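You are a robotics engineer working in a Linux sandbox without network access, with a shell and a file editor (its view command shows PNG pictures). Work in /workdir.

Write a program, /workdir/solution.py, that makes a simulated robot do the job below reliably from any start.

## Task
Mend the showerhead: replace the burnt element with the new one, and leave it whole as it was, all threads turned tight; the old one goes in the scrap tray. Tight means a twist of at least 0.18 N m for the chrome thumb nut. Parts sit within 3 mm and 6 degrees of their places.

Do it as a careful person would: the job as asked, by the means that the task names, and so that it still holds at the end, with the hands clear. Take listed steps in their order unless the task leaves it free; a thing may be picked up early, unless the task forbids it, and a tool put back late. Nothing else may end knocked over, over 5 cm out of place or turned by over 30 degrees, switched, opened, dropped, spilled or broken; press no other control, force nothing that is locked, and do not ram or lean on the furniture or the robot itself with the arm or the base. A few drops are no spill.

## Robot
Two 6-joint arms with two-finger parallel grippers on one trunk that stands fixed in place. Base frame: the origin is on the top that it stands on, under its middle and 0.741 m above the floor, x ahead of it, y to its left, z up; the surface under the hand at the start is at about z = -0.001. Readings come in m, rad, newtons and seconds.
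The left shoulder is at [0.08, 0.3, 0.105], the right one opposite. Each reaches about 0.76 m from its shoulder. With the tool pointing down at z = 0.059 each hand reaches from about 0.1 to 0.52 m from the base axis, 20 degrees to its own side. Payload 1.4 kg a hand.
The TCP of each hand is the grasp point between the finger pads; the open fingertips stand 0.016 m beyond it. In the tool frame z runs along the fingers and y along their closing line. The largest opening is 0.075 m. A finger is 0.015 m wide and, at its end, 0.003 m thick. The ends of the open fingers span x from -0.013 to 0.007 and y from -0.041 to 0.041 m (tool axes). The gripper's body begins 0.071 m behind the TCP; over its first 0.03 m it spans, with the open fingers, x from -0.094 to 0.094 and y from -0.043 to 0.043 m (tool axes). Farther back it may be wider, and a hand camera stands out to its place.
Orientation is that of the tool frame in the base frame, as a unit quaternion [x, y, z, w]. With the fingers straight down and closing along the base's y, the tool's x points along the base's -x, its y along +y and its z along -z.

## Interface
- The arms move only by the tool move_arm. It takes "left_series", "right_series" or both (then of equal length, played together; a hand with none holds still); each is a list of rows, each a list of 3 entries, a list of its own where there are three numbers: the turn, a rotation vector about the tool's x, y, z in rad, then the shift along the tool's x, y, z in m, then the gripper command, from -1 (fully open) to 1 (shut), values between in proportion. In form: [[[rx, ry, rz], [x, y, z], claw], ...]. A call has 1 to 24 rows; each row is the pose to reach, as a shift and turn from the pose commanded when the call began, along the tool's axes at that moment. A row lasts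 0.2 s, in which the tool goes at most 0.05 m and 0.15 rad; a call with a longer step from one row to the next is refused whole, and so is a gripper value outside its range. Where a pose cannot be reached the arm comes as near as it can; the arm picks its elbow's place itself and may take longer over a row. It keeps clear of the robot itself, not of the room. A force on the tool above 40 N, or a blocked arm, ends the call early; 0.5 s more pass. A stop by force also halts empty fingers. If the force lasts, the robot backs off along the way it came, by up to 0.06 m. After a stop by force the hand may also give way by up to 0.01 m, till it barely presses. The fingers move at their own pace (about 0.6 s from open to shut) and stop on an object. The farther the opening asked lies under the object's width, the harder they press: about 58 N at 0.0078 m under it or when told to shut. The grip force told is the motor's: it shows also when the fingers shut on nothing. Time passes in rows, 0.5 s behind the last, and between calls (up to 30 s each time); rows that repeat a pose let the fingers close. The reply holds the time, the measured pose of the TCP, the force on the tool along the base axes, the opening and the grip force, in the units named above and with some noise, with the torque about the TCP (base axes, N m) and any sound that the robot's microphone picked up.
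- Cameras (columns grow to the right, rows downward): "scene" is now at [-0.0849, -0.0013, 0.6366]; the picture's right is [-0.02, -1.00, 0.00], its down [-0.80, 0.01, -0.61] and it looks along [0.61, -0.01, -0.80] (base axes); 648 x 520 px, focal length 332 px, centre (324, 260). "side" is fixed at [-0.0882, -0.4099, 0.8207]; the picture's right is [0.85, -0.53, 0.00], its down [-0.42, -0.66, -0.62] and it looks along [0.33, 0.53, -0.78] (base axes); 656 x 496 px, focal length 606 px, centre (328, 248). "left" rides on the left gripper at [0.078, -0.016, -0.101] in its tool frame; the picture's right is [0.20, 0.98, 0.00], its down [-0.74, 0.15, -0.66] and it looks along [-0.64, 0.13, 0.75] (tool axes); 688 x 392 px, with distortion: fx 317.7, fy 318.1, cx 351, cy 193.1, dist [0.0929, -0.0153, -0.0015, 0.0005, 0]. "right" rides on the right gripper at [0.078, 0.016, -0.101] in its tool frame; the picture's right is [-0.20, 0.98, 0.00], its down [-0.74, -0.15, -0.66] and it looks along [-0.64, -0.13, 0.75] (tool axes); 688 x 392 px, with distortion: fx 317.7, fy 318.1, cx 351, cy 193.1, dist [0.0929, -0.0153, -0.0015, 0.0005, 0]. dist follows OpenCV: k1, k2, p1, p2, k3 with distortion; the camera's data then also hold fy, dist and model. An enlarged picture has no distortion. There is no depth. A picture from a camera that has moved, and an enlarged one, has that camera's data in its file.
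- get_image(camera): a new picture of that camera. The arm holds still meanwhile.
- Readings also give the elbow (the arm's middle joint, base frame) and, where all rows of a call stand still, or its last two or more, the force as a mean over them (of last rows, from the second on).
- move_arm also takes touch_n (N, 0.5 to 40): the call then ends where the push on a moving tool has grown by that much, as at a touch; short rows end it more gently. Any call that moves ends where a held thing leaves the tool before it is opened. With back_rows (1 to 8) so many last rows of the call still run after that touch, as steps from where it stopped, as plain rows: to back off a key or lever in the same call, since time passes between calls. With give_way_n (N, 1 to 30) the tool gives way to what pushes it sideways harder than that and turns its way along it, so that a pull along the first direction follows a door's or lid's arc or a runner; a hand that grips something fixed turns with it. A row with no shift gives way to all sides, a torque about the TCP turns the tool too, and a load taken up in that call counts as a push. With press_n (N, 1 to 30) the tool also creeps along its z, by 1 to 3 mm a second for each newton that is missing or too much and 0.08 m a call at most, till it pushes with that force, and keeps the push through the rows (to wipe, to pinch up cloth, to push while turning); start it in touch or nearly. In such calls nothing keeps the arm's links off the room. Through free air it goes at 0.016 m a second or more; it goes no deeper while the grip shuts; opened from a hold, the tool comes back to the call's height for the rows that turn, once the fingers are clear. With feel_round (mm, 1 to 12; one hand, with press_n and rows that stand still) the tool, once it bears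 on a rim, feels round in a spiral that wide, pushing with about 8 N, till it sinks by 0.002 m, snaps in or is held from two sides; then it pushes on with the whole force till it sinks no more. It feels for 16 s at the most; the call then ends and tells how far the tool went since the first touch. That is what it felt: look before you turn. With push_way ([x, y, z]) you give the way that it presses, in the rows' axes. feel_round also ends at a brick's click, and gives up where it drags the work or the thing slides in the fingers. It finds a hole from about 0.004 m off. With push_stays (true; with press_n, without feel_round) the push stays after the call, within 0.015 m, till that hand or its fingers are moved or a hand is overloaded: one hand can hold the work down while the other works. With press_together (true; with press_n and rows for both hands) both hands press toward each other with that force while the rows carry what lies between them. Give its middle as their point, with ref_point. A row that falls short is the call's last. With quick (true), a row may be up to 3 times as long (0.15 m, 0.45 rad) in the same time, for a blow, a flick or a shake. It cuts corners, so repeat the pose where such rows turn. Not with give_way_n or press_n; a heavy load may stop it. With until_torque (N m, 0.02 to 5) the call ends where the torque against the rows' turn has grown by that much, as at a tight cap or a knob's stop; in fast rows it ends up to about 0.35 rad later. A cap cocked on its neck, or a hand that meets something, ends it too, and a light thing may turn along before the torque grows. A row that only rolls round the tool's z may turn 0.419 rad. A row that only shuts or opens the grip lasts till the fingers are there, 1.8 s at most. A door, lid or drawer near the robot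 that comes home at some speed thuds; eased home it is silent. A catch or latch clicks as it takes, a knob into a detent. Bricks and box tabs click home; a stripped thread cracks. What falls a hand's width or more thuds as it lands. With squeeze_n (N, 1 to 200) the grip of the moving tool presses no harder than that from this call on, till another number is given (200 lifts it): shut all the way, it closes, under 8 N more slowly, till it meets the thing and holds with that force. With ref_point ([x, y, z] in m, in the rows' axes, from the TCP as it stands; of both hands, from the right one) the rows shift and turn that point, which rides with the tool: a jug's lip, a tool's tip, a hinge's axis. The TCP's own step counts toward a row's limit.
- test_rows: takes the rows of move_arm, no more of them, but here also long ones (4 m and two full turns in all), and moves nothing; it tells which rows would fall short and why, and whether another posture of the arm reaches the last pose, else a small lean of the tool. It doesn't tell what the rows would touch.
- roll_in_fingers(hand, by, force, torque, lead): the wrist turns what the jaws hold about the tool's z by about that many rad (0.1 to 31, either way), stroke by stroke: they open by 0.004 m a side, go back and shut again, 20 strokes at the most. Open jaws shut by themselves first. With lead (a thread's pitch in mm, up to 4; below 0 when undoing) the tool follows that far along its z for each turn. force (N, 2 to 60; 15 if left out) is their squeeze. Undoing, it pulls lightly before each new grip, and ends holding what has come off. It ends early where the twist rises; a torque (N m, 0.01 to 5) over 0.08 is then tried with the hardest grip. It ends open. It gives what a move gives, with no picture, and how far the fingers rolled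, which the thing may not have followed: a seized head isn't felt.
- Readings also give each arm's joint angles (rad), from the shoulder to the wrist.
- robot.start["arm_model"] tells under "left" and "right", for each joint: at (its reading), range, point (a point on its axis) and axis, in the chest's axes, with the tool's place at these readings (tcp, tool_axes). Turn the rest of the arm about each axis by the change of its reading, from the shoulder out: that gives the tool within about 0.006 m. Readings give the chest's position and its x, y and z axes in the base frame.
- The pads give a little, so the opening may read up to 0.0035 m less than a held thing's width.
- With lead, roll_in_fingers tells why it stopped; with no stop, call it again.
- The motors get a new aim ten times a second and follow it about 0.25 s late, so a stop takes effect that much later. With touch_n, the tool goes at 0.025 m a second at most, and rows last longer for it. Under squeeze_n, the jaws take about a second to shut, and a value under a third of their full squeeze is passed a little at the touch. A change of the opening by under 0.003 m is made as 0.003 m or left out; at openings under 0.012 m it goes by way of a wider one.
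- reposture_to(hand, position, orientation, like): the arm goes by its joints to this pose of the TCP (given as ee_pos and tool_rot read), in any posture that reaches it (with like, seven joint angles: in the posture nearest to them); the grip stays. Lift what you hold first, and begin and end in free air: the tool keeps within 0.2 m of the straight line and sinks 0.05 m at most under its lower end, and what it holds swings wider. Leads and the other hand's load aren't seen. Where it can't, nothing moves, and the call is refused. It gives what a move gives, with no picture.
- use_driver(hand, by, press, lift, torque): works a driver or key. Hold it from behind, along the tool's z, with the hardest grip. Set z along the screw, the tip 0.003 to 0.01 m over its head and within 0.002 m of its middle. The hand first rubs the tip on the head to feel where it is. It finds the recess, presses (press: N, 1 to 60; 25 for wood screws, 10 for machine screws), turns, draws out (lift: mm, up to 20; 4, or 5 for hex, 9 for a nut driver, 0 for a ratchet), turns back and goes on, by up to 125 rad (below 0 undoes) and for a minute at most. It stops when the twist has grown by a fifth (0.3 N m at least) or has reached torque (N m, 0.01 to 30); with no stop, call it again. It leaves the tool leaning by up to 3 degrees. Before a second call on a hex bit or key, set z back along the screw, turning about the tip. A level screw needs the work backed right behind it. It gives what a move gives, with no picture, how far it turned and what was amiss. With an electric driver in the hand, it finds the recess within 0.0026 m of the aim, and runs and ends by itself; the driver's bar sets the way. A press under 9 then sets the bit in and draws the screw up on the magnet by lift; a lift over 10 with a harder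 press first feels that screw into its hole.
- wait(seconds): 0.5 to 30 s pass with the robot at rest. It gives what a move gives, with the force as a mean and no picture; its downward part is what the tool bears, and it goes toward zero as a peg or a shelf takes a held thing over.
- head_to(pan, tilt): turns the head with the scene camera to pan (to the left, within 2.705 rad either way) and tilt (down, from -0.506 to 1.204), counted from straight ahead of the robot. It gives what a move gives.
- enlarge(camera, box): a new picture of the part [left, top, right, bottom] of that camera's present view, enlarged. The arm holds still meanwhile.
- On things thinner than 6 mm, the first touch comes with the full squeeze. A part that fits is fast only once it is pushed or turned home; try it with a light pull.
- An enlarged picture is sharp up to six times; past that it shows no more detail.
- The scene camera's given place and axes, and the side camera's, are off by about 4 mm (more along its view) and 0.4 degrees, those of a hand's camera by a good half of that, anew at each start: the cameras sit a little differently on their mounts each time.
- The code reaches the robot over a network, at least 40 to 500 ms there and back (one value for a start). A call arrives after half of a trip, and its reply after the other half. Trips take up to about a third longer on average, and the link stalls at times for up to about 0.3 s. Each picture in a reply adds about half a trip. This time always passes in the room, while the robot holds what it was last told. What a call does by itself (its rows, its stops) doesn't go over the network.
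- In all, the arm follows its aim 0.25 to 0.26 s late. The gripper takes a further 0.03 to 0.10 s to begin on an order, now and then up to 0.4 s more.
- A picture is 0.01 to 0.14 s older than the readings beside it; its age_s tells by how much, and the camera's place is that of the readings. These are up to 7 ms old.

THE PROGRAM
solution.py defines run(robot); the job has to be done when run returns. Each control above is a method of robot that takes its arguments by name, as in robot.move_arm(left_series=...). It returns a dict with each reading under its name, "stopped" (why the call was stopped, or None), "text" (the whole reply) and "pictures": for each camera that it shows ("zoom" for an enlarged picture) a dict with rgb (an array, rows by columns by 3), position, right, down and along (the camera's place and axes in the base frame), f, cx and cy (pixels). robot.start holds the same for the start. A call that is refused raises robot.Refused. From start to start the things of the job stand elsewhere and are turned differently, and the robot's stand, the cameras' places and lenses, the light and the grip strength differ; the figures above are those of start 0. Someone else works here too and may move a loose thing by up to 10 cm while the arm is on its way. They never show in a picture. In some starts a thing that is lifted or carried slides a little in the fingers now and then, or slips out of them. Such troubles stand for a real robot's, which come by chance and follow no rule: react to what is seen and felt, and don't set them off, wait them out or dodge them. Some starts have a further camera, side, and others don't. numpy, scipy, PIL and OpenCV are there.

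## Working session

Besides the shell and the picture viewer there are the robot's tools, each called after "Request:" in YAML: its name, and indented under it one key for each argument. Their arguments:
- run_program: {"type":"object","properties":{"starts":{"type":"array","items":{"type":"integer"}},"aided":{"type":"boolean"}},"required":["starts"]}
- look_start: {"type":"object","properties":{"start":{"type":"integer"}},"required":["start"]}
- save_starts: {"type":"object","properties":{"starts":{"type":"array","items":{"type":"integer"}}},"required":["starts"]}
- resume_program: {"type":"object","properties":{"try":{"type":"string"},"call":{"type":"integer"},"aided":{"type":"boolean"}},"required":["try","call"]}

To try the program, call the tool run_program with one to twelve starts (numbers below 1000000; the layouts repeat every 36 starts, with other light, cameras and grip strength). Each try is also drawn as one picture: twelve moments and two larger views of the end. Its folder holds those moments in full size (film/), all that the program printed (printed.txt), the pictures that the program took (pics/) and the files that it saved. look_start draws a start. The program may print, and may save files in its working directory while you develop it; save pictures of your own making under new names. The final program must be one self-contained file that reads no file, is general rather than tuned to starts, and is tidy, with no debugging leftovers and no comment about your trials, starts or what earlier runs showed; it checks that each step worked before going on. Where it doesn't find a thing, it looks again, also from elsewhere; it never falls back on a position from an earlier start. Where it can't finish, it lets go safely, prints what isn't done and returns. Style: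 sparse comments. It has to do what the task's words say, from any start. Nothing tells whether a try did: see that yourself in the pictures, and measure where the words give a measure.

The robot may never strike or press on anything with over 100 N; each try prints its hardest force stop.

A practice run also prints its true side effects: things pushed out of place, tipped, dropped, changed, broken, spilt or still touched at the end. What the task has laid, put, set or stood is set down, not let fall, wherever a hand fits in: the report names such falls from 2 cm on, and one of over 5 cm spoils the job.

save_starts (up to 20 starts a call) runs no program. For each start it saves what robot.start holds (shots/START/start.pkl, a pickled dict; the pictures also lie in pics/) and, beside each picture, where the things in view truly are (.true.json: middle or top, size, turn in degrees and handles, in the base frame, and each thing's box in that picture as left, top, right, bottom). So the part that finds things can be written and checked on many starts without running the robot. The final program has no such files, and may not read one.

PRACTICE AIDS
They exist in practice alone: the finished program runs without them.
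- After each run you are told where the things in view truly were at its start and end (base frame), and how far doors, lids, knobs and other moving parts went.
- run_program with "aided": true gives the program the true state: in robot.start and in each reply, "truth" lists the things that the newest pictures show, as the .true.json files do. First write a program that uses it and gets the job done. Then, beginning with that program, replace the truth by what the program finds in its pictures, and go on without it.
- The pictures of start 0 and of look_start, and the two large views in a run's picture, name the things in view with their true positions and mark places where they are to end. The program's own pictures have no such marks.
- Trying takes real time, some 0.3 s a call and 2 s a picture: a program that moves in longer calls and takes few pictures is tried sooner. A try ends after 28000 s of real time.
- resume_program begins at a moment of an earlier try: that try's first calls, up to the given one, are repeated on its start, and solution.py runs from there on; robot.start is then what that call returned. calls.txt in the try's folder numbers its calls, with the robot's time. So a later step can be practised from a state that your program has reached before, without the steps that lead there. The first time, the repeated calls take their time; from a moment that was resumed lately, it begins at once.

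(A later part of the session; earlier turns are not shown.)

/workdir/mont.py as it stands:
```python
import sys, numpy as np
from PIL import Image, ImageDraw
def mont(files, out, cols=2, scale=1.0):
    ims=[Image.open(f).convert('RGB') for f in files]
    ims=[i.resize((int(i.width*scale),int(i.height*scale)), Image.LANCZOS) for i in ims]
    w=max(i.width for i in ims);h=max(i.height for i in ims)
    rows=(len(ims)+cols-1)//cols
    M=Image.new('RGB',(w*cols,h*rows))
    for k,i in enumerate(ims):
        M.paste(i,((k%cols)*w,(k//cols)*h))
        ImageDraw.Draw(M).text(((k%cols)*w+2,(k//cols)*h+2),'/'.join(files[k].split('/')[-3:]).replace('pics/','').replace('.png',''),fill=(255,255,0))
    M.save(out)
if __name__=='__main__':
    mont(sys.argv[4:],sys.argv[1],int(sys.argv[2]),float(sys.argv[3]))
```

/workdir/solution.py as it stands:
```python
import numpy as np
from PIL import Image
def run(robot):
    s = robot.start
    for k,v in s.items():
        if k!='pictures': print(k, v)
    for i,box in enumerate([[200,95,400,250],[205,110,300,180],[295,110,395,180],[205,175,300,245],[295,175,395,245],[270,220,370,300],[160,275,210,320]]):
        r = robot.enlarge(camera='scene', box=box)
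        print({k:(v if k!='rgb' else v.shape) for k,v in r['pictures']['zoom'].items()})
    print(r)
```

View /workdir/tmp/a.png

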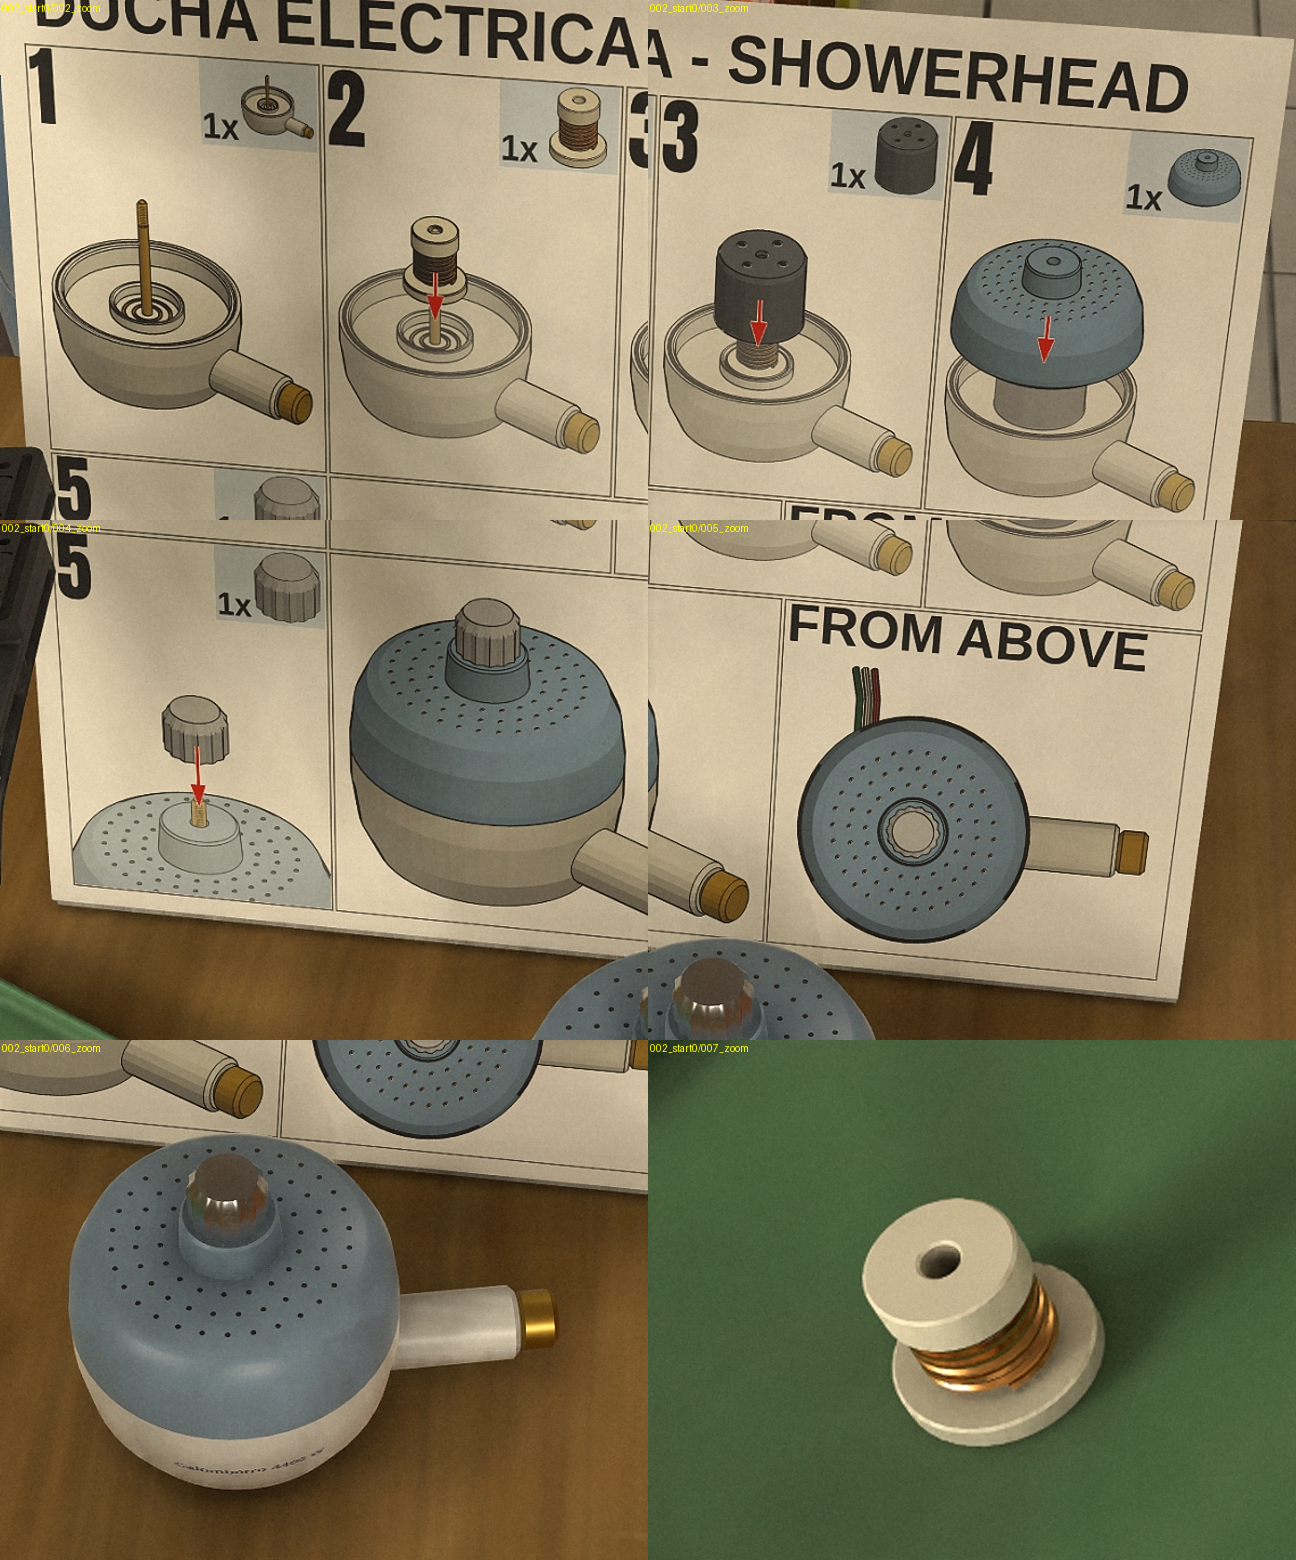

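View /workdir/tmp/b.png

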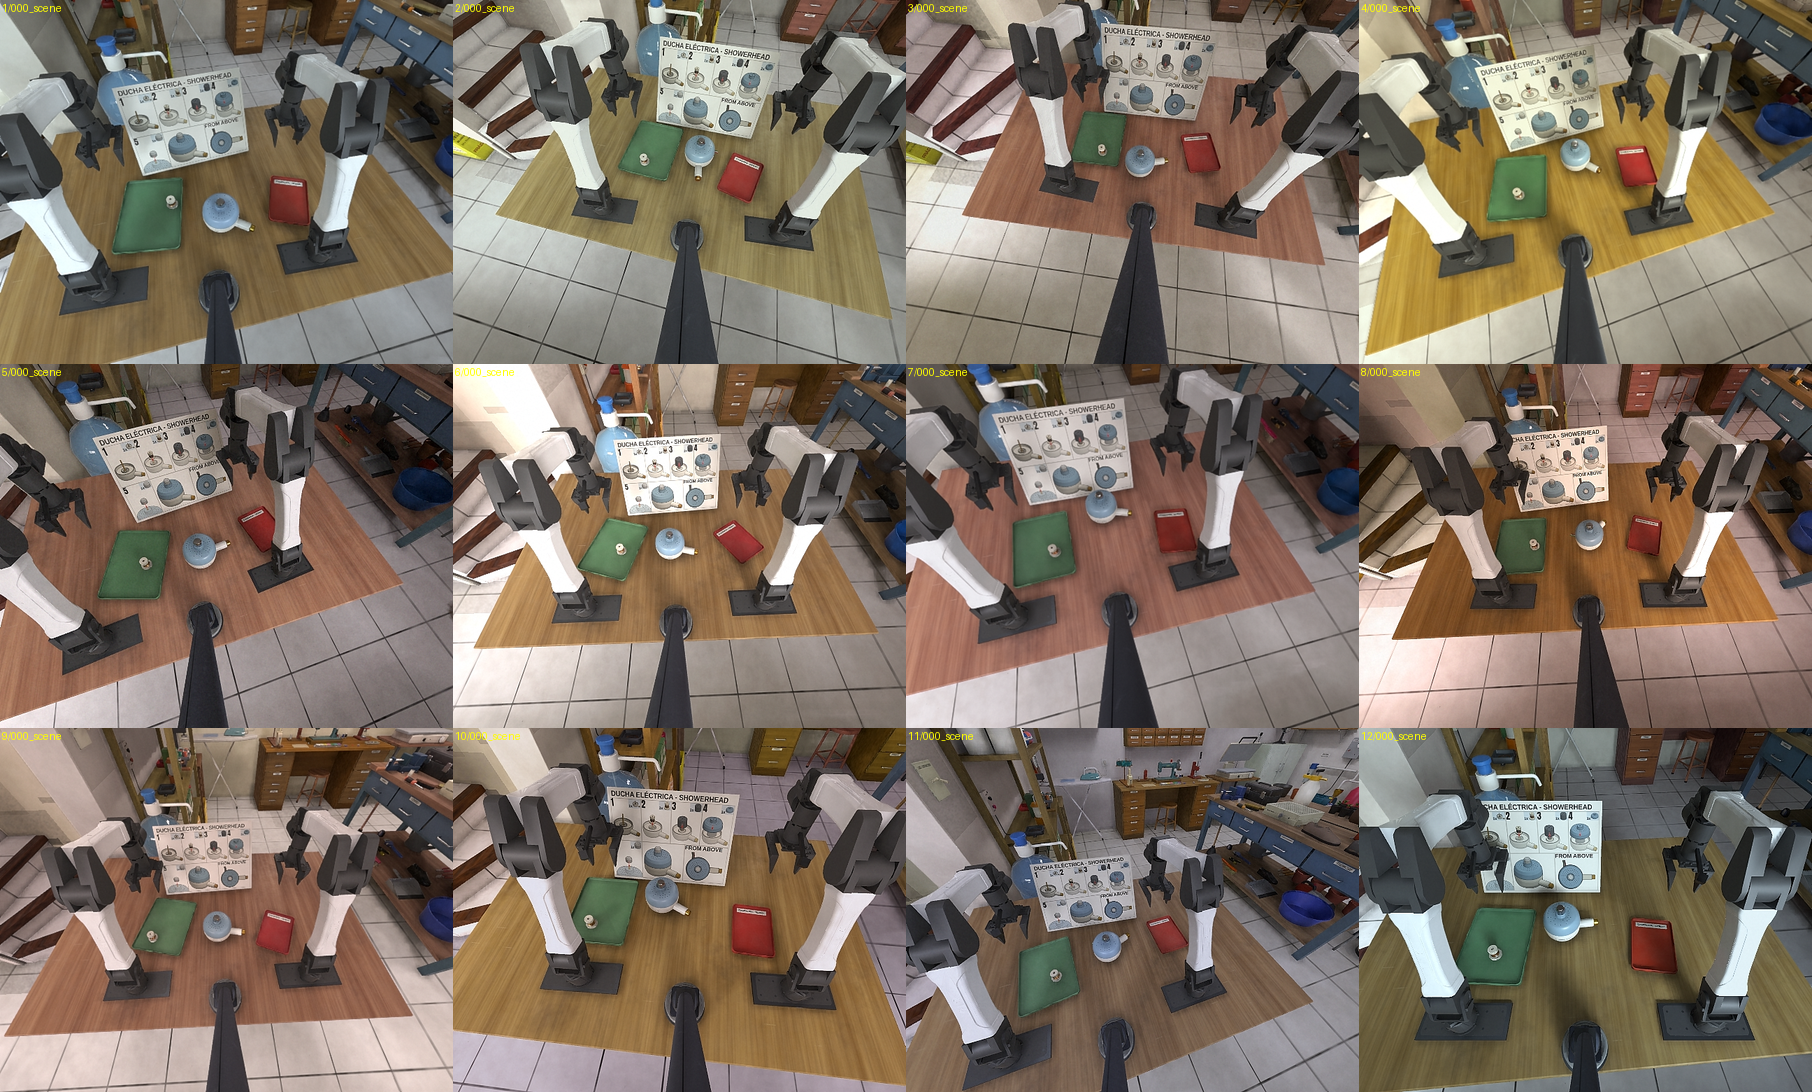

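```bash
cd /workdir && cat shots/1/pics/000_scene.true.json; echo; python3 - <<'E'
import json,pickle,numpy as np
for s in range(18):
    t=json.load(open(f'shots/{s}/pics/000_scene.true.json'))
    st=pickle.load(open(f'shots/{s}/start.pkl','rb'))
    T=t if isinstance(t,list) else t.get('things',t)
    print(s, {k:(v['rgb'].shape, v['f']) for k,v in st['pictures'].items()}, st['pictures']['scene']['position'], st['head pan, tilt'], st['left_ee_pos'], st['right_ee_pos'], st['chest position'])
    print('    ',' | '.join(f"{x['name'][-9:]} {x.get('centre',x.get('top'))} {x['yaw']}" for x in T if x['name'] not in('scrap tray inside','pale blue spray plate')))
    print('    ',[x['size'] for x in T if 'inside' not in x['name']][:4], set(x['name'] for x in T)-{'shower head body','pale blue spray plate','new element','chrome thumb nut','scrap tray inside','shower parts tray','scrap tray','shower head leaflet'})
E
```

```text
{"time_s": 0.0, "things": [{"name": "shower head body", "centre": [0.197, -0.061, 0.052], "size": [0.168, 0.112, 0.111], "yaw": -123.0, "tilt": 0, "foot_top_z": [-0.003, 0.108], "box": [291, 308, 365, 332]}, {"name": "pale blue spray plate", "centre": [0.213, -0.037, 0.07], "size": [0.112, 0.112, 0.054], "yaw": -123.0, "tilt": 0, "foot_top_z": [0.043, 0.097], "box": [290, 276, 342, 327]}, {"name": "new element", "centre": [0.291, 0.117, 0.019], "size": [0.037, 0.035, 0.036], "yaw": -90.0, "tilt": 0, "foot_top_z": [0.001, 0.037], "box": [238, 279, 255, 299]}, {"name": "chrome thumb nut", "centre": [0.213, -0.037, 0.106], "size": [0.026, 0.026, 0.018], "yaw": -123.0, "tilt": 0, "foot_top_z": [0.097, 0.115], "box": [309, 283, 322, 297]}, {"name": "scrap tray inside", "top": [0.246, -0.276, 0.001], "size": [0.12, 0.17], "yaw": -108.0}, {"name": "scrap tray",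 "centre": [0.246, -0.276, 0.003], "size": [0.13, 0.18, 0.013], "yaw": -108.0, "tilt": 0, "foot_top_z": [-0.003, 0.01], "box": [384, 251, 444, 323]}, {"name": "shower parts tray", "centre": [0.272, 0.187, 0.003], "size": [0.2, 0.26, 0.013], "yaw": -94.0, "tilt": 0, "foot_top_z": [-0.003, 0.01], "box": [160, 254, 262, 364]}, {"name": "shower head leaflet", "centre": [0.557, 0.03, 0.129], "size": [0.42, 0.193, 0.265], "yaw": -82.0, "tilt": 0, "foot_top_z": [-0.003, 0.262], "box": [160, 96, 356, 251]}]}
0 {'scene': ((520, 648, 3), 331.5), 'right': ((392, 688, 3), 317.7), 'left': ((392, 688, 3), 317.7), 'side': ((496, 656, 3), 606.1)} [-0.0849 -0.0013  0.6366] [-0.017, 0.92] [0.3992, 0.2914, 0.1155] [0.4005, -0.291, 0.1226] [0.0001, 0.0, 0.1049]
     head body [0.362, 0.005, 0.055] -84.0 | w element [0.283, 0.291, 0.021] -150.0 | thumb nut [0.359, 0.033, 0.108] -84.0 | arts tray [0.307, 0.287, 0.006] -122.0 | crap tray [0.274, -0.229, 0.006] -88.0 | d leaflet [0.569, 0.057, 0.132] -98.0
     [[0.168, 0.112, 0.111], [0.112, 0.112, 0.054], [0.037, 0.035, 0.036], [0.026, 0.026, 0.018]] set()
1 {'scene': ((520, 648, 3), 303.5), 'right': ((392, 688, 3), 317.7), 'left': ((392, 688, 3), 317.7), 'side': ((496, 656, 3), 681.4)} [-0.088  -0.0117  0.6338] [-0.161, 0.956] [0.4002, 0.291, 0.1152] [0.3995, -0.292, 0.1217] [-0.0001, -0.0001, 0.1051]
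     head body [0.197, -0.061, 0.052] -123.0 | w element [0.291, 0.117, 0.019] -90.0 | thumb nut [0.213, -0.037, 0.106] -123.0 | crap tray [0.246, -0.276, 0.003] -108.0 | arts tray [0.272, 0.187, 0.003] -94.0 | d leaflet [0.557, 0.03, 0.129] -82.0
     [[0.168, 0.112, 0.111], [0.112, 0.112, 0.054], [0.037, 0.035, 0.036], [0.026, 0.026, 0.018]] set()
2 {'scene': ((520, 648, 3), 259.9), 'right': ((392, 688, 3), 317.7), 'left': ((392, 688, 3), 317.7), 'side': ((496, 656, 3), 630.6)} [-0.0984  0.0091  0.6228] [0.147, 1.119] [0.3983, 0.2918, 0.1148] [0.3986, -0.2922, 0.1216] [-0.0001, -0.0001, 0.1049]
     head body [0.286, -0.009, 0.053] -176.0 | w element [0.266, 0.202, 0.02] -54.0 | thumb nut [0.314, -0.007, 0.107] -176.0 | arts tray [0.331, 0.185, 0.004] -98.0 | crap tray [0.251, -0.176, 0.004] -109.0 | d leaflet [0.558, -0.019, 0.13] -95.0
     [[0.168, 0.112, 0.111], [0.112, 0.112, 0.054], [0.037, 0.035, 0.036], [0.026, 0.026, 0.018]] set()
3 {'scene': ((520, 648, 3), 242.3), 'right': ((392, 688, 3), 317.7), 'left': ((392, 688, 3), 317.7), 'side': ((496, 656, 3), 580.7)} [-0.1048  0.0117  0.618 ] [0.209, 1.201] [0.3999, 0.291, 0.1056] [0.399, -0.2934, 0.1225] [-0.0002, 0.0001, 0.1052]
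     head body [0.21, 0.023, 0.055] -69.0 | w element [0.233, 0.213, 0.022] -177.0 | thumb nut [0.199, 0.049, 0.109] -69.0 | arts tray [0.3, 0.245, 0.006] -85.0 | crap tray [0.319, -0.184, 0.006] -72.0 | d leaflet [0.559, 0.066, 0.133] -85.0
     [[0.168, 0.112, 0.111], [0.112, 0.112, 0.054], [0.037, 0.035, 0.036], [0.026, 0.026, 0.018]] set()
4 {'scene': ((520, 648, 3), 269.1), 'right': ((392, 688, 3), 317.7), 'left': ((392, 688, 3), 317.7), 'side': ((496, 656, 3), 599.0)} [-0.0955 -0.0134  0.6261] [-0.206, 1.07] [0.3999, 0.2906, 0.1153] [0.3992, -0.2919, 0.1223] [-0.0, -0.0001, 0.1051]
     head body [0.322, -0.084, 0.049] -135.0 | w element [0.237, 0.163, 0.016] 62.0 | thumb nut [0.342, -0.065, 0.103] -135.0 | crap tray [0.274, -0.292, 0.0] -96.0 | arts tray [0.277, 0.16, 0.0] -97.0 | d leaflet [0.571, -0.001, 0.126] -82.0
     [[0.168, 0.112, 0.111], [0.112, 0.112, 0.054], [0.037, 0.035, 0.036], [0.026, 0.026, 0.018]] set()
5 {'scene': ((520, 648, 3), 272.8), 'right': ((392, 688, 3), 317.7), 'left': ((392, 688, 3), 317.7), 'side': ((496, 656, 3), 670.7)} [-0.0993 -0.0246  0.6257] [-0.386, 1.073] [0.4006, 0.2915, 0.1153] [0.4003, -0.2925, 0.1217] [0.0001, 0.0, 0.105]
     head body [0.213, -0.086, 0.054] -87.0 | w element [0.253, 0.13, 0.02] 15.0 | thumb nut [0.212, -0.058, 0.107] -87.0 | crap tray [0.238, -0.319, 0.005] -82.0 | arts tray [0.276, 0.16, 0.005] -112.0 | d leaflet [0.555, -0.073, 0.131] -87.0
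     [[0.168, 0.112, 0.111], [0.112, 0.112, 0.054], [0.037, 0.035, 0.036], [0.026, 0.026, 0.018]] set()
6 {'scene': ((520, 648, 3), 253.3), 'right': ((392, 688, 3), 317.7), 'left': ((392, 688, 3), 317.7), 'side': ((496, 656, 3), 550.5)} [-0.0907 -0.0025  0.6296] [-0.037, 1.016] [0.3986, 0.2912, 0.1192] [0.3982, -0.2929, 0.1266] [-0.0001, 0.0002, 0.1048]
     head body [0.273, -0.012, 0.052] -106.0 | w element [0.281, 0.213, 0.019] 70.0 | thumb nut [0.281, 0.015, 0.106] -106.0 | crap tray [0.312, -0.269, 0.003] -58.0 | arts tray [0.302, 0.242, 0.003] -107.0 | d leaflet [0.582, 0.006, 0.129] -86.0
     [[0.168, 0.112, 0.111], [0.112, 0.112, 0.054], [0.037, 0.035, 0.036], [0.026, 0.026, 0.018]] set()
7 {'scene': ((520, 648, 3), 283.3), 'right': ((392, 688, 3), 317.7), 'left': ((392, 688, 3), 317.7), 'side': ((496, 656, 3), 681.4)} [-0.0979 -0.0156  0.6244] [-0.246, 1.094] [0.4002, 0.2916, 0.1149] [0.4008, -0.2918, 0.1224] [0.0001, -0.0, 0.1051]
     head body [0.362, -0.043, 0.048] -112.0 | w element [0.251, 0.174, 0.015] 136.0 | thumb nut [0.372, -0.017, 0.101] -112.0 | arts tray [0.285, 0.215, -0.001] -89.0 | crap tray [0.233, -0.258, -0.001] -99.0 | d leaflet [0.575, 0.043, 0.125] -92.0
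     [[0.168, 0.112, 0.111], [0.112, 0.112, 0.054], [0.037, 0.035, 0.036], [0.026, 0.026, 0.018]] set()
8 {'scene': ((520, 648, 3), 249.7), 'right': ((392, 688, 3), 317.7), 'left': ((392, 688, 3), 317.7), 'side': ((496, 656, 3), 601.2)} [-9.330e-02 -3.000e-04  6.268e-01] [-0.003, 1.056] [0.3988, 0.2916, 0.1144] [0.3982, -0.2925, 0.1218] [0.0, -0.0003, 0.1049]
     head body [0.309, -0.024, 0.047] -39.0 | w element [0.262, 0.218, 0.013] -125.0 | thumb nut [0.287, -0.006, 0.1] -39.0 | crap tray [0.314, -0.246, -0.002] -107.0 | arts tray [0.271, 0.276, -0.002] -87.0 | d leaflet [0.576, 0.118, 0.124] -81.0
     [[0.168, 0.112, 0.111], [0.112, 0.112, 0.054], [0.037, 0.035, 0.036], [0.026, 0.026, 0.018]] set()
9 {'scene': ((520, 648, 3), 243.7), 'right': ((392, 688, 3), 317.7), 'left': ((392, 688, 3), 317.7), 'side': ((496, 656, 3), 681.4)} [-0.0872 -0.0044  0.6338] [-0.059, 0.958] [0.3992, 0.2913, 0.1155] [0.3987, -0.2917, 0.1221] [-0.0, -0.0002, 0.1048]
     head body [0.245, -0.011, 0.05] -102.0 | w element [0.239, 0.282, 0.016] 56.0 | thumb nut [0.251, 0.016, 0.103] -102.0 | arts tray [0.302, 0.234, 0.001] -103.0 | crap tray [0.238, -0.226, 0.001] -114.0 | d leaflet [0.575, 0.053, 0.127] -88.0
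     [[0.168, 0.112, 0.111], [0.112, 0.112, 0.054], [0.037, 0.035, 0.036], [0.026, 0.026, 0.018]] set()
10 {'scene': ((520, 648, 3), 305.7), 'right': ((392, 688, 3), 317.7), 'left': ((392, 688, 3), 317.7), 'side': ((496, 656, 3), 681.4)} [-0.0906  0.0047  0.6299] [0.066, 1.012] [0.3994, 0.292, 0.1149] [0.3995, -0.2919, 0.1221] [0.0, -0.0001, 0.1051]
     head body [0.319, 0.07, 0.048] -120.0 | w element [0.229, 0.32, 0.015] -166.0 | thumb nut [0.333, 0.095, 0.102] -120.0 | arts tray [0.291, 0.297, -0.001] -92.0 | crap tray [0.244, -0.21, -0.001] -95.0 | d leaflet [0.525, 0.078, 0.125] -92.0
     [[0.168, 0.112, 0.111], [0.112, 0.112, 0.054], [0.037, 0.035, 0.036], [0.026, 0.026, 0.018]] set()
11 {'scene': ((520, 648, 3), 244.2), 'right': ((392, 688, 3), 317.7), 'left': ((392, 688, 3), 317.7), 'side': ((496, 656, 3), 606.8)} [-0.0826 -0.0235  0.6449] [-0.295, 0.813] [0.3986, 0.2914, 0.1061] [0.3994, -0.2919, 0.122] [0.0001, -0.0001, 0.105]
     head body [0.31, -0.061, 0.05] -66.0 | w element [0.252, 0.171, 0.016] 68.0 | thumb nut [0.298, -0.036, 0.103] -66.0 | crap tray [0.313, -0.308, 0.001] -88.0 | arts tray [0.287, 0.205, 0.001] -83.0 | d leaflet [0.56, -0.008, 0.127] -95.0
     [[0.168, 0.112, 0.111], [0.112, 0.112, 0.054], [0.037, 0.035, 0.036], [0.026, 0.026, 0.018]] set()
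12 {'scene': ((520, 648, 3), 336.9), 'right': ((392, 688, 3), 317.7), 'left': ((392, 688, 3), 317.7), 'side': ((496, 656, 3), 645.4)} [-0.084   0.      0.6376] [0.002, 0.906] [0.3995, 0.2912, 0.1155] [0.3994, -0.2926, 0.1218] [0.0001, 0.0, 0.105]
     head body [0.335, 0.043, 0.05] -82.0 | w element [0.241, 0.265, 0.016] 89.0 | thumb nut [0.331, 0.071, 0.103] -82.0 | arts tray [0.28, 0.27, 0.001] -93.0 | crap tray [0.276, -0.207, 0.001] -97.0 | d leaflet [0.587, 0.156, 0.127] -90.0
     [[0.168, 0.112, 0.111], [0.112, 0.112, 0.054], [0.037, 0.035, 0.036], [0.026, 0.026, 0.018]] set()
13 {'scene': ((520, 648, 3), 291.7), 'right': ((392, 688, 3), 317.7), 'left': ((392, 688, 3), 317.7), 'side': ((496, 656, 3), 681.4)} [-0.0864  0.0135  0.6362] [0.182, 0.925] [0.3999, 0.2914, 0.1147] [0.4005, -0.2918, 0.1221] [-0.0002, 0.0002, 0.105]
     head body [0.305, 0.09, 0.047] -71.0 | w element [0.247, 0.39, 0.013] 99.0 | thumb nut [0.296, 0.117, 0.1] -71.0 | arts tray [0.311, 0.375, -0.002] -89.0 | crap tray [0.288, -0.125, -0.002] -100.0 | d leaflet [0.542, 0.046, 0.124] -87.0
     [[0.168, 0.112, 0.111], [0.112, 0.112, 0.054], [0.037, 0.035, 0.036], [0.026, 0.026, 0.018]] set()
14 {'scene': ((520, 648, 3), 336.4), 'right': ((392, 688, 3), 317.7), 'left': ((392, 688, 3), 317.7), 'side': ((496, 656, 3), 554.8)} [-0.0905 -0.0118  0.6309] [-0.168, 0.998] [0.3997, 0.2917, 0.1152] [0.4002, -0.2914, 0.1225] [-0.0002, -0.0001, 0.1052]
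     head body [0.252, -0.063, 0.054] -128.0 | w element [0.253, 0.229, 0.02] 168.0 | thumb nut [0.269, -0.041, 0.107] -128.0 | crap tray [0.322, -0.288, 0.005] -67.0 | arts tray [0.319, 0.204, 0.005] -105.0 | d leaflet [0.58, 0.007, 0.131] -92.0
     [[0.168, 0.112, 0.111], [0.112, 0.112, 0.054], [0.037, 0.035, 0.036], [0.026, 0.026, 0.018]] set()
15 {'scene': ((520, 648, 3), 241.7), 'right': ((392, 688, 3), 317.7), 'left': ((392, 688, 3), 317.7), 'side': ((496, 656, 3), 681.4)} [-0.0949 -0.0283  0.6315] [-0.41, 0.99] [0.3984, 0.2919, 0.1175] [0.399, -0.2919, 0.1228] [0.0001, 0.0, 0.1051]
     head body [0.282, -0.104, 0.052] -78.0 | w element [0.274, 0.163, 0.019] 116.0 | thumb nut [0.276, -0.077, 0.106] -78.0 | crap tray [0.343, -0.356, 0.003] -112.0 | arts tray [0.273, 0.173, 0.003] -91.0 | d leaflet [0.597, -0.117, 0.13] -78.0
     [[0.168, 0.112, 0.111], [0.112, 0.112, 0.054], [0.037, 0.035, 0.036], [0.026, 0.026, 0.018]] set()
16 {'scene': ((520, 648, 3), 262.2), 'right': ((392, 688, 3), 317.7), 'left': ((392, 688, 3), 317.7), 'side': ((496, 656, 3), 681.4)} [-0.0938 -0.0015  0.6265] [-0.023, 1.063] [0.3964, 0.2921, 0.1249] [0.4002, -0.2932, 0.1218] [-0.0001, 0.0001, 0.105]
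     head body [0.226, -0.035, 0.052] -39.0 | w element [0.271, 0.221, 0.019] 121.0 | thumb nut [0.205, -0.017, 0.106] -39.0 | crap tray [0.332, -0.258, 0.003] -98.0 | arts tray [0.303, 0.201, 0.003] -105.0 | d leaflet [0.571, -0.085, 0.129] -98.0
     [[0.168, 0.112, 0.111], [0.112, 0.112, 0.054], [0.037, 0.035, 0.036], [0.026, 0.026, 0.018]] set()
17 {'scene': ((520, 648, 3), 255.7), 'right': ((392, 688, 3), 317.7), 'left': ((392, 688, 3), 317.7), 'side': ((496, 656, 3), 660.5)} [-0.0974  0.0064  0.6233] [0.101, 1.112] [0.3994, 0.2913, 0.107] [0.3997, -0.2914, 0.1223] [0.0, 0.0001, 0.105]
     head body [0.19, 0.109, 0.055] -117.0 | w element [0.235, 0.349, 0.021] -21.0 | thumb nut [0.202, 0.134, 0.108] -117.0 | arts tray [0.256, 0.376, 0.006] -90.0 | crap tray [0.241, -0.115, 0.006] -53.0 | d leaflet [0.527, 0.027, 0.132] -103.0
     [[0.168, 0.112, 0.111], [0.112, 0.112, 0.054], [0.037, 0.035, 0.036], [0.026, 0.026, 0.018]] set()
```

```bash
cd /workdir && mkdir -p dev
cat > dev/base.py <<'E'
import numpy as np, cv2, pickle, time
from scipy.spatial.transform import Rotation as Rot
np.set_printoptions(precision=4, suppress=True, linewidth=160)
DOWN = np.diag([-1.0, 1.0, -1.0])
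BASE = {'left': np.array([0.06, 0.3]), 'right': np.array([0.06, -0.3])}
def tool_rot(az, tilt):
    return Rot.from_euler('z', az).as_matrix() @ Rot.from_euler('y', -tilt).as_matrix() @ DOWN
def rv(R): return Rot.from_matrix(R).as_rotvec()
def rm(v): return Rot.from_rotvec(v).as_matrix()
class Bot:
    def __init__(s, robot):
        s.r = robot; s.last = dict(robot.start); s.claw = {'left': -1., 'right': -1.}; s.log=[]
        s.truth = {t['name']: t for t in robot.start.get('truth', [])}
    def call(s, name, **k):
        r = getattr(s.r, name)(**k)
        s.last.update(r)
        for t in r.get('truth', []): s.truth[t['name']] = t
        return r
    def pose(s, h):
        return np.array(s.last[h+'_ee_pos']), Rot.from_quat(s.last[h+'_tool_rot']).as_matrix()
    def rel(s, h, dp=(0,0,0), dr=(0,0,0), step=0.03, hold=0, claw=None, rstep=0.13, **k):
        p, R = s.pose(h)
        if claw is not None: s.claw[h] = claw
        d = R.T @ np.array(dp, float); w = R.T @ np.array(dr, float)
        n = int(max(1, np.ceil(np.linalg.norm(d)/step), np.ceil(np.linalg.norm(w)/rstep)))
        n = min(n, 24-hold)
        rows = [[list(w*i/n), list(d*i/n), s.claw[h]] for i in list(range(1, n+1))+[n]*hold]
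        return s.call('move_arm', **{h+'_series': rows}, **k)
    def go(s, h, p, R, it=1, **k):
        for i in range(it):
            p0, R0 = s.pose(h)
            r = s.rel(h, np.array(p)-p0, rv(R @ R0.T), **k)
            p0, R0 = s.pose(h)
            print(' go', h, 'err mm', ((p0-p)*1000).round(1), 'deg', np.degrees(rv(R0 @ R.T)).round(2), 'F', r[h+'_force'], 'T', r[h+'_torque'], r['stopped'], r['time'])
        return r
    def st(s, h):
        l = s.last
        return f"t={l['time']} p={l[h+'_ee_pos']} F={l[h+'_force']} T={l[h+'_torque']} w={l[h+'_grip_width']} gf={l[h+'_gripper_force']} stop={l['stopped']}"
    def az(s, h, p):
        d = np.array(p[:2]) - BASE[h]
        return np.arctan2(d[1], d[0])
E
cat > dev/e1.py <<'E'
def run(robot):
    b = Bot(robot)
    nut = np.array(b.truth['chrome thumb nut']['centre'])
    aL, aR = b.az('left', nut), b.az('right', nut)
    r = b.go('left', nut+[-0.03*np.cos(aL), -0.03*np.sin(aL), 0.07], tool_rot(aL, np.radians(30)), it=4)
    print(r['text'], list(r['pictures']))
    r = b.go('right', nut+[-0.12*np.cos(aR), -0.12*np.sin(aR), 0.02], tool_rot(aR, np.radians(30)), it=4)
    for c in ('left', 'right', 'scene', 'side'):
        r = b.call('get_image', camera=c)
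    print(r['text'], list(r))
    for ax in range(3):
        for sg in (1, -1):
            out=[]
            for i in range(8):
                p0,_ = b.pose('left')
                d = np.zeros(3); d[ax] = 0.001*sg
                b.rel('left', d)
                print(ax, sg, ((b.pose('left')[0]-p0)*1000).round(1), b.last['left_force'], b.last['time'])
E
cat dev/base.py dev/e1.py > solution.py
```

```text
(no output)
```

Request:
run_program:
  starts: [0]
  aided: true

```text
start 0: the program ran to its end; ended at 51 s after 60 calls; force stops 0; side effects: none; picture: runs/003_start0/film.png
truly, at the start (base frame, m): shower head body middle [0.362, 0.005, 0.055], turned -84.0 degrees; pale blue spray plate middle [0.359, 0.033, 0.072], turned -84.0 degrees; new element middle [0.283, 0.291, 0.021], turned -150.0 degrees; chrome thumb nut middle [0.359, 0.033, 0.108], turned -84.0 degrees; scrap tray inside top [0.274, -0.229, 0.003], turned -88.0 degrees; shower parts tray middle [0.307, 0.287, 0.006], turned -122.0 degrees; scrap tray middle [0.274, -0.229, 0.006], turned -88.0 degrees; shower head leaflet middle [0.569, 0.057, 0.132], turned -98.0 degrees
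truly, at the end (base frame, m): shower head body middle [0.362, 0.005, 0.055], turned -84.0 degrees; pale blue spray plate middle [0.359, 0.033, 0.072], turned -84.0 degrees; new element middle [0.283, 0.291, 0.021], turned -150.0 degrees; chrome thumb nut middle [0.359, 0.033, 0.108], turned -84.0 degrees; scrap tray inside top [0.274, -0.229, 0.003], turned -88.0 degrees; scrap tray middle [0.274, -0.229, 0.006], turned -88.0 degrees; shower head leaflet middle [0.569, 0.057, 0.132], turned -98.0 degrees; shower parts tray middle [0.307, 0.287, 0.006], turned -122.0 degrees
ght err mm [-4.1 -1.9 -6.4] deg [-0.77  3.23 -0.25] F [2.6, 2.0, 2.7] T [-0.02, 0.06, -0.02] None 7.5
 go right err mm [0.5 0.7 2.2] deg [ 0.48 -0.59 -0.51] F [1.4, 0.9, 1.8] T [0.02, 0.09, 0.02] None 8.4
 go right err mm [1.8 0.1 1.9] deg [ 0.3  -0.95 -0.24] F [2.1, 2.1, 1.3] T [-0.01, 0.09, -0.04] None 9.4
 go right err mm [ 1.9 -0.   1.8] deg [ 0.14 -1.09  0.12] F [0.2, 1.7, 1.1] T [-0.04, 0.06, -0.05] None 10.3
taken ['stopped', 'text', 'taken', 'truth', 'pictures']
0 1 [0. 0. 0.] [1.9, -1.1, 1.4] 11.8
0 1 [ 0.1  0.  -0.1] [1.6, -0.8, 0.2] 12.7
0 1 [0.1 0.1 0. ] [1.0, -1.0, 0.4] 13.5
0 1 [0. 0. 0.] [0.8, -0.8, 0.5] 14.3
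0 1 [ 0.4  0.5 -0.4] [-0.8, -0.4, 0.0] 15.2
0 1 [0.4 0.5 0. ] [-0.6, -0.8, -0.5] 16.0
0 1 [0. 0. 0.] [0.5, 0.3, 0.2] 16.8
0 1 [ 0.5  0.5 -0.1] [-1.5, -0.6, -0.8] 17.7
0 -1 [-0.4 -0.5  0. ] [-0.3, 0.0, -0.8] 18.5
0 -1 [-0.9 -0.5  0.2] [-0.2, 0.6, 0.0] 19.4
0 -1 [-0.2 -0.2  0.1] [0.3, -0.4, -0.5] 20.2
0 -1 [0. 0. 0.] [0.8, -0.1, -0.2] 21.0
0 -1 [-0.1  0.   0. ] [2.3, -1.0, 1.4] 21.8
0 -1 [ 0.  -0.1  0.1] [1.5, -1.1, 1.4] 22.7
0 -1 [-0.1  0.   0. ] [2.4, -1.2, 2.2] 23.6
0 -1 [0. 0. 0.] [2.8, -0.6, 0.5] 24.4
1 1 [-0.5 -0.2 -0.5] [3.7, -2.4, 2.4] 25.2
1 1 [0. 0. 0.] [2.8, -1.1, 2.8] 26.1
1 1 [-0.5  0.2 -1.1] [3.1, -2.9, 2.8] 26.9
1 1 [-0.3  0.8  0.6] [2.8, -2.2, 2.1] 27.8
1 1 [-0.6  1.7  0.5] [3.8, -2.2, 2.7] 28.6
1 1 [-0.3  0.6 -1.1] [3.6, -3.7, 1.9] 29.4
1 1 [0.1 0.2 0.2] [3.2, -2.0, 1.7] 30.2
1 1 [-0.5  0.6  0. ] [2.0, -2.4, 1.9] 31.2
1 -1 [0. 0. 0.] [2.6, -2.7, 1.3] 32.1
1 -1 [-0.1 -0.1  0. ] [1.5, -2.9, 1.5] 32.9
1 -1 [-0.3 -0.4  0. ] [1.8, -1.7, 1.5] 33.7
1 -1 [-0.5 -0.5  0. ] [2.2, -0.6, 1.0] 34.8
1 -1 [ 0.  -0.1  0. ] [2.0, -1.0, 1.1] 35.6
1 -1 [-0.3 -0.3  0. ] [0.9, -1.2, 1.0] 36.4
1 -1 [ 0.  -0.1  0. ] [0.9, 0.3, -0.4] 37.3
1 -1 [-0.3 -0.3  0.1] [1.0, 0.1, -0.4] 38.1
2 1 [-0.3 -0.4  0. ] [0.5, 0.8, -1.1] 38.9
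2 1 [0.1 0.1 0. ] [-0.4, 1.0, -0.8] 39.8
2 1 [ 0.  -0.1  0. ] [-0.4, 1.5, -2.6] 40.6
2 1 [0. 0. 0.] [-1.2, 1.8, -2.3] 41.4
2 1 [ 0.7 -0.5  1.1] [-1.2, 1.6, -3.2] 42.2
2 1 [ 0.8 -0.6  1.5] [-0.1, 1.2, -1.5] 43.1
2 1 [ 0.  -0.3  1.4] [-1.5, 1.9, -3.2] 43.9
2 1 [0.1 0.2 1.1] [-0.9, 2.3, -2.9] 44.7
2 -1 [-0.1  0.  -0.1] [-0.5, 2.3, -2.6] 45.5
2 -1 [0.  0.1 0. ] [-0.2, 0.6, -1.3] 46.4
2 -1 [0. 0. 0.] [0.0, 1.2, -1.1] 47.2
2 -1 [0.1 0.1 0. ] [-0.9, 1.3, -2.1] 48.1
2 -1 [-0.1 -0.1 -0.1] [1.4, 0.0, -0.5] 48.9
2 -1 [-0.1 -0.1  0. ] [0.9, -0.4, -0.1] 49.7
2 -1 [0. 0. 0.] [1.4, -0.2, 0.3] 50.6
2 -1 [-0.2 -0.2  0. ] [2.1, -0.3, 1.3] 51.4
```

```bash
cd /workdir && head -30 runs/003_start0/printed.txt; ls runs/003_start0/pics | grep png | tr '\n' ' '; python3 mont.py tmp/a.png 2 1 $(ls runs/003_start0/pics/*.png | tail -4)
```

```text
 go left err mm [-3.9  2.3 -7.2] deg [0.55 2.97 0.38] F [1.1, -0.7, 0.6] T [0.0, 0.08, -0.01] None 2.6
 go left err mm [ 2.  -1.5  2.2] deg [-0.55 -0.3   0.29] F [3.2, -2.1, 1.7] T [-0.01, 0.07, 0.02] None 3.5
 go left err mm [ 3.2 -1.3  1.6] deg [-0.15 -0.84 -0.02] F [3.1, -3.0, 1.6] T [0.0, 0.08, 0.01] None 4.3
 go left err mm [ 1.9 -1.4  0.5] deg [-0.03 -0.68 -0.29] F [2.8, -2.0, 1.7] T [-0.05, 0.02, -0.02] None 5.1
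time: 5.1
left_ee_pos: [0.3385, 0.0516, 0.1785]
left_tool_rot: [0.347, 0.9, -0.091, 0.247]
left_force: [2.8, -2.0, 1.7]
left_torque: [-0.05, 0.02, -0.02]
left_grip_width: 0.075
left_gripper_force: 0.0
left_joint angles: [0.733, 0.075, 0.0, 1.578, 0.956, 1.578, -0.005]
left_elbow: [0.09, 0.273, 0.3681]
right_ee_pos: [0.4005, -0.2908, 0.1226]
right_tool_rot: [0.004, 1.0, 0.011, -0.002]
right_force: [0.6, 1.2, 0.5]
right_torque: [0.02, -0.01, 0.0]
right_grip_width: 0.075
right_gripper_force: 0.1
right_joint angles: [0.012, 0.445, 0.0, 1.288, 1.41, 1.548, 0.021]
right_elbow: [0.1938, -0.2979, 0.3431]
left joints allow a turn about the tool's z of: [2.094, -2.094]
chest position: [0.0001, 0.0, 0.1049]
chest axes: [[1.0, 0.0, 0.0], [0.0, 1.0, 0.0], [0.0, 0.0, 1.0]]
head pan, tilt: [-0.017, 0.92] []
 go right err mm [-4.1 -1.9 -6.4] deg [-0.77  3.23 -0.25] F [2.6, 2.0, 2.7] T [-0.02, 0.06, -0.02] None 7.5
 go right err mm [0.5 0.7 2.2] deg [ 0.48 -0.59 -0.51] F [1.4, 0.9, 1.8] T [0.02, 0.09, 0.02] None 8.4
 go right err mm [1.8 0.1 1.9] deg [ 0.3  -0.95 -0.24] F [2.1, 2.1, 1.3] T [-0.01, 0.09, -0.04] None 9.4
 go right err mm [ 1.9 -0.   1.8] deg [ 0.14 -1.09  0.12] F [0.2, 1.7, 1.1] T [-0.04, 0.06, -0.05] None 10.3
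taken ['stopped', 'text', 'taken', 'truth', 'pictures']
000_left.png 000_right.png 000_scene.png 000_side.png 011_left.png 012_right.png 013_scene.png 014_side.png 
```

View /workdir/tmp/a.png

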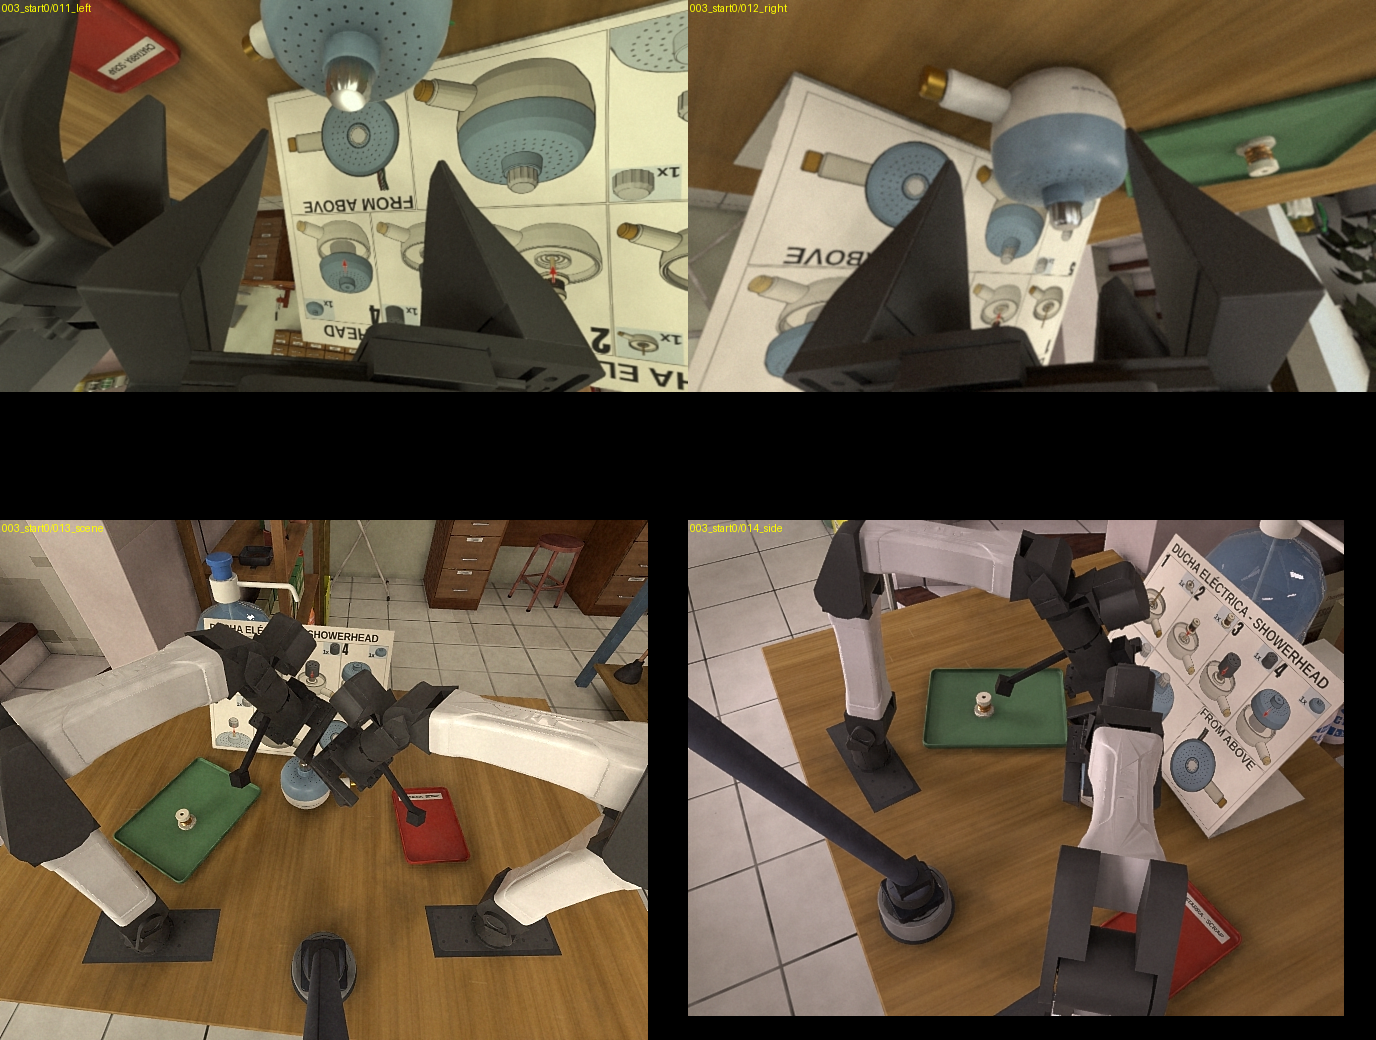

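```bash
cd /workdir && cat >> dev/base.py <<'E'
J6 = [0, 1, 3, 4, 5, 6]
class Kin:
    def __init__(s, m, chest):
        s.at = np.array(m['at'])[J6]; s.lim = np.array(m['range'])[J6]
        s.pt = np.array(m['point'])[J6] + chest
        s.ax = np.array(m['axis'])[J6]; s.ax /= np.linalg.norm(s.ax, axis=1)[:, None]
        s.p0 = np.array(m['tcp']) + chest
        s.R0 = Rot.from_matrix(np.array(m['tool_axes']).T).as_matrix()
    def fk(s, q, jac=False):
        R, t = np.eye(3), np.zeros(3); A, P = [], []
        Rs = Rot.from_rotvec(s.ax * (q - s.at)[:, None]).as_matrix()
        for i in range(6):
            A.append(R @ s.ax[i]); P.append(R @ s.pt[i] + t)
            t = t + R @ (s.pt[i] - Rs[i] @ s.pt[i]); R = R @ Rs[i]
        p = R @ s.p0 + t
        if jac:
            A = np.array(A)
            return p, R @ s.R0, np.vstack([np.cross(A, p - np.array(P)).T, A.T])
        return p, R @ s.R0
    def ik(s, p, R, q):
        q = np.array(q, float)
        for i in range(60):
            p1, R1, J = s.fk(q, True)
            e = np.r_[p - p1, rv(R @ R1.T)]
            if np.abs(e).max() < 1e-6: break
            d = np.linalg.solve(J.T @ J + 1e-6*np.eye(6), J.T @ e)
            q += d * min(1, 0.3/np.abs(d).max())
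        return q
E
cat > dev/e2.py <<'E'
def run(robot):
    b = Bot(robot); h='left'
    K = Kin(robot.start['arm_model'][h], np.array([0,0,0.105]))
    nut = np.array(b.truth['chrome thumb nut']['centre'])
    aL = b.az('left', nut)
    p, R = nut+[-0.06*np.cos(aL), -0.06*np.sin(aL), 0.04], tool_rot(aL, np.radians(30))
    r = b.call('reposture_to', hand=h, position=list(p), orientation=list(Rot.from_matrix(R).as_quat()))
    print(r['text'][-300:])
    q0 = K.ik(p, R, K.at); cmd=[p,R]
    log=[]
    def rec(qc, pic=False):
        l=b.last
        im = b.call('get_image', camera=h)['pictures'][h] if pic else None
        log.append(dict(qc=qc.copy(), q=np.array(l[h+'_joint angles'])[J6], p=l[h+'_ee_pos'], quat=l[h+'_tool_rot'], F=l[h+'_force'], T=l[h+'_torque'], t=l['time'], im=im))
    def goq(qs):
        rows=[]
        for q in qs:
            p,R=K.fk(q)
            rows.append([list(rv(cmd[1].T@R)), list(cmd[1].T@(p-cmd[0])), -1])
        b.call('move_arm', left_series=rows); cmd[:]=[p,R]
    rec(q0)
    for i in range(3):
        b.call('wait', seconds=1); rec(q0)
    amp=np.array([1,1,1,2,2,2])*0.003
    for k in list(range(1,11))+list(range(9,-11,-1))+list(range(-9,6)):
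        goq([q0+amp*k]); rec(q0+amp*k, True)
    for rep in range(3):
        goq([q0+amp*10*(1-i/12)*(-1)**(i+rep) for i in range(1,13) for _ in range(2)]); rec(q0, True)
    pickle.dump((log, robot.start['arm_model']), open('log.pkl','wb'))
E
cat dev/base.py dev/e2.py > solution.py
```

```text
(no output)
```

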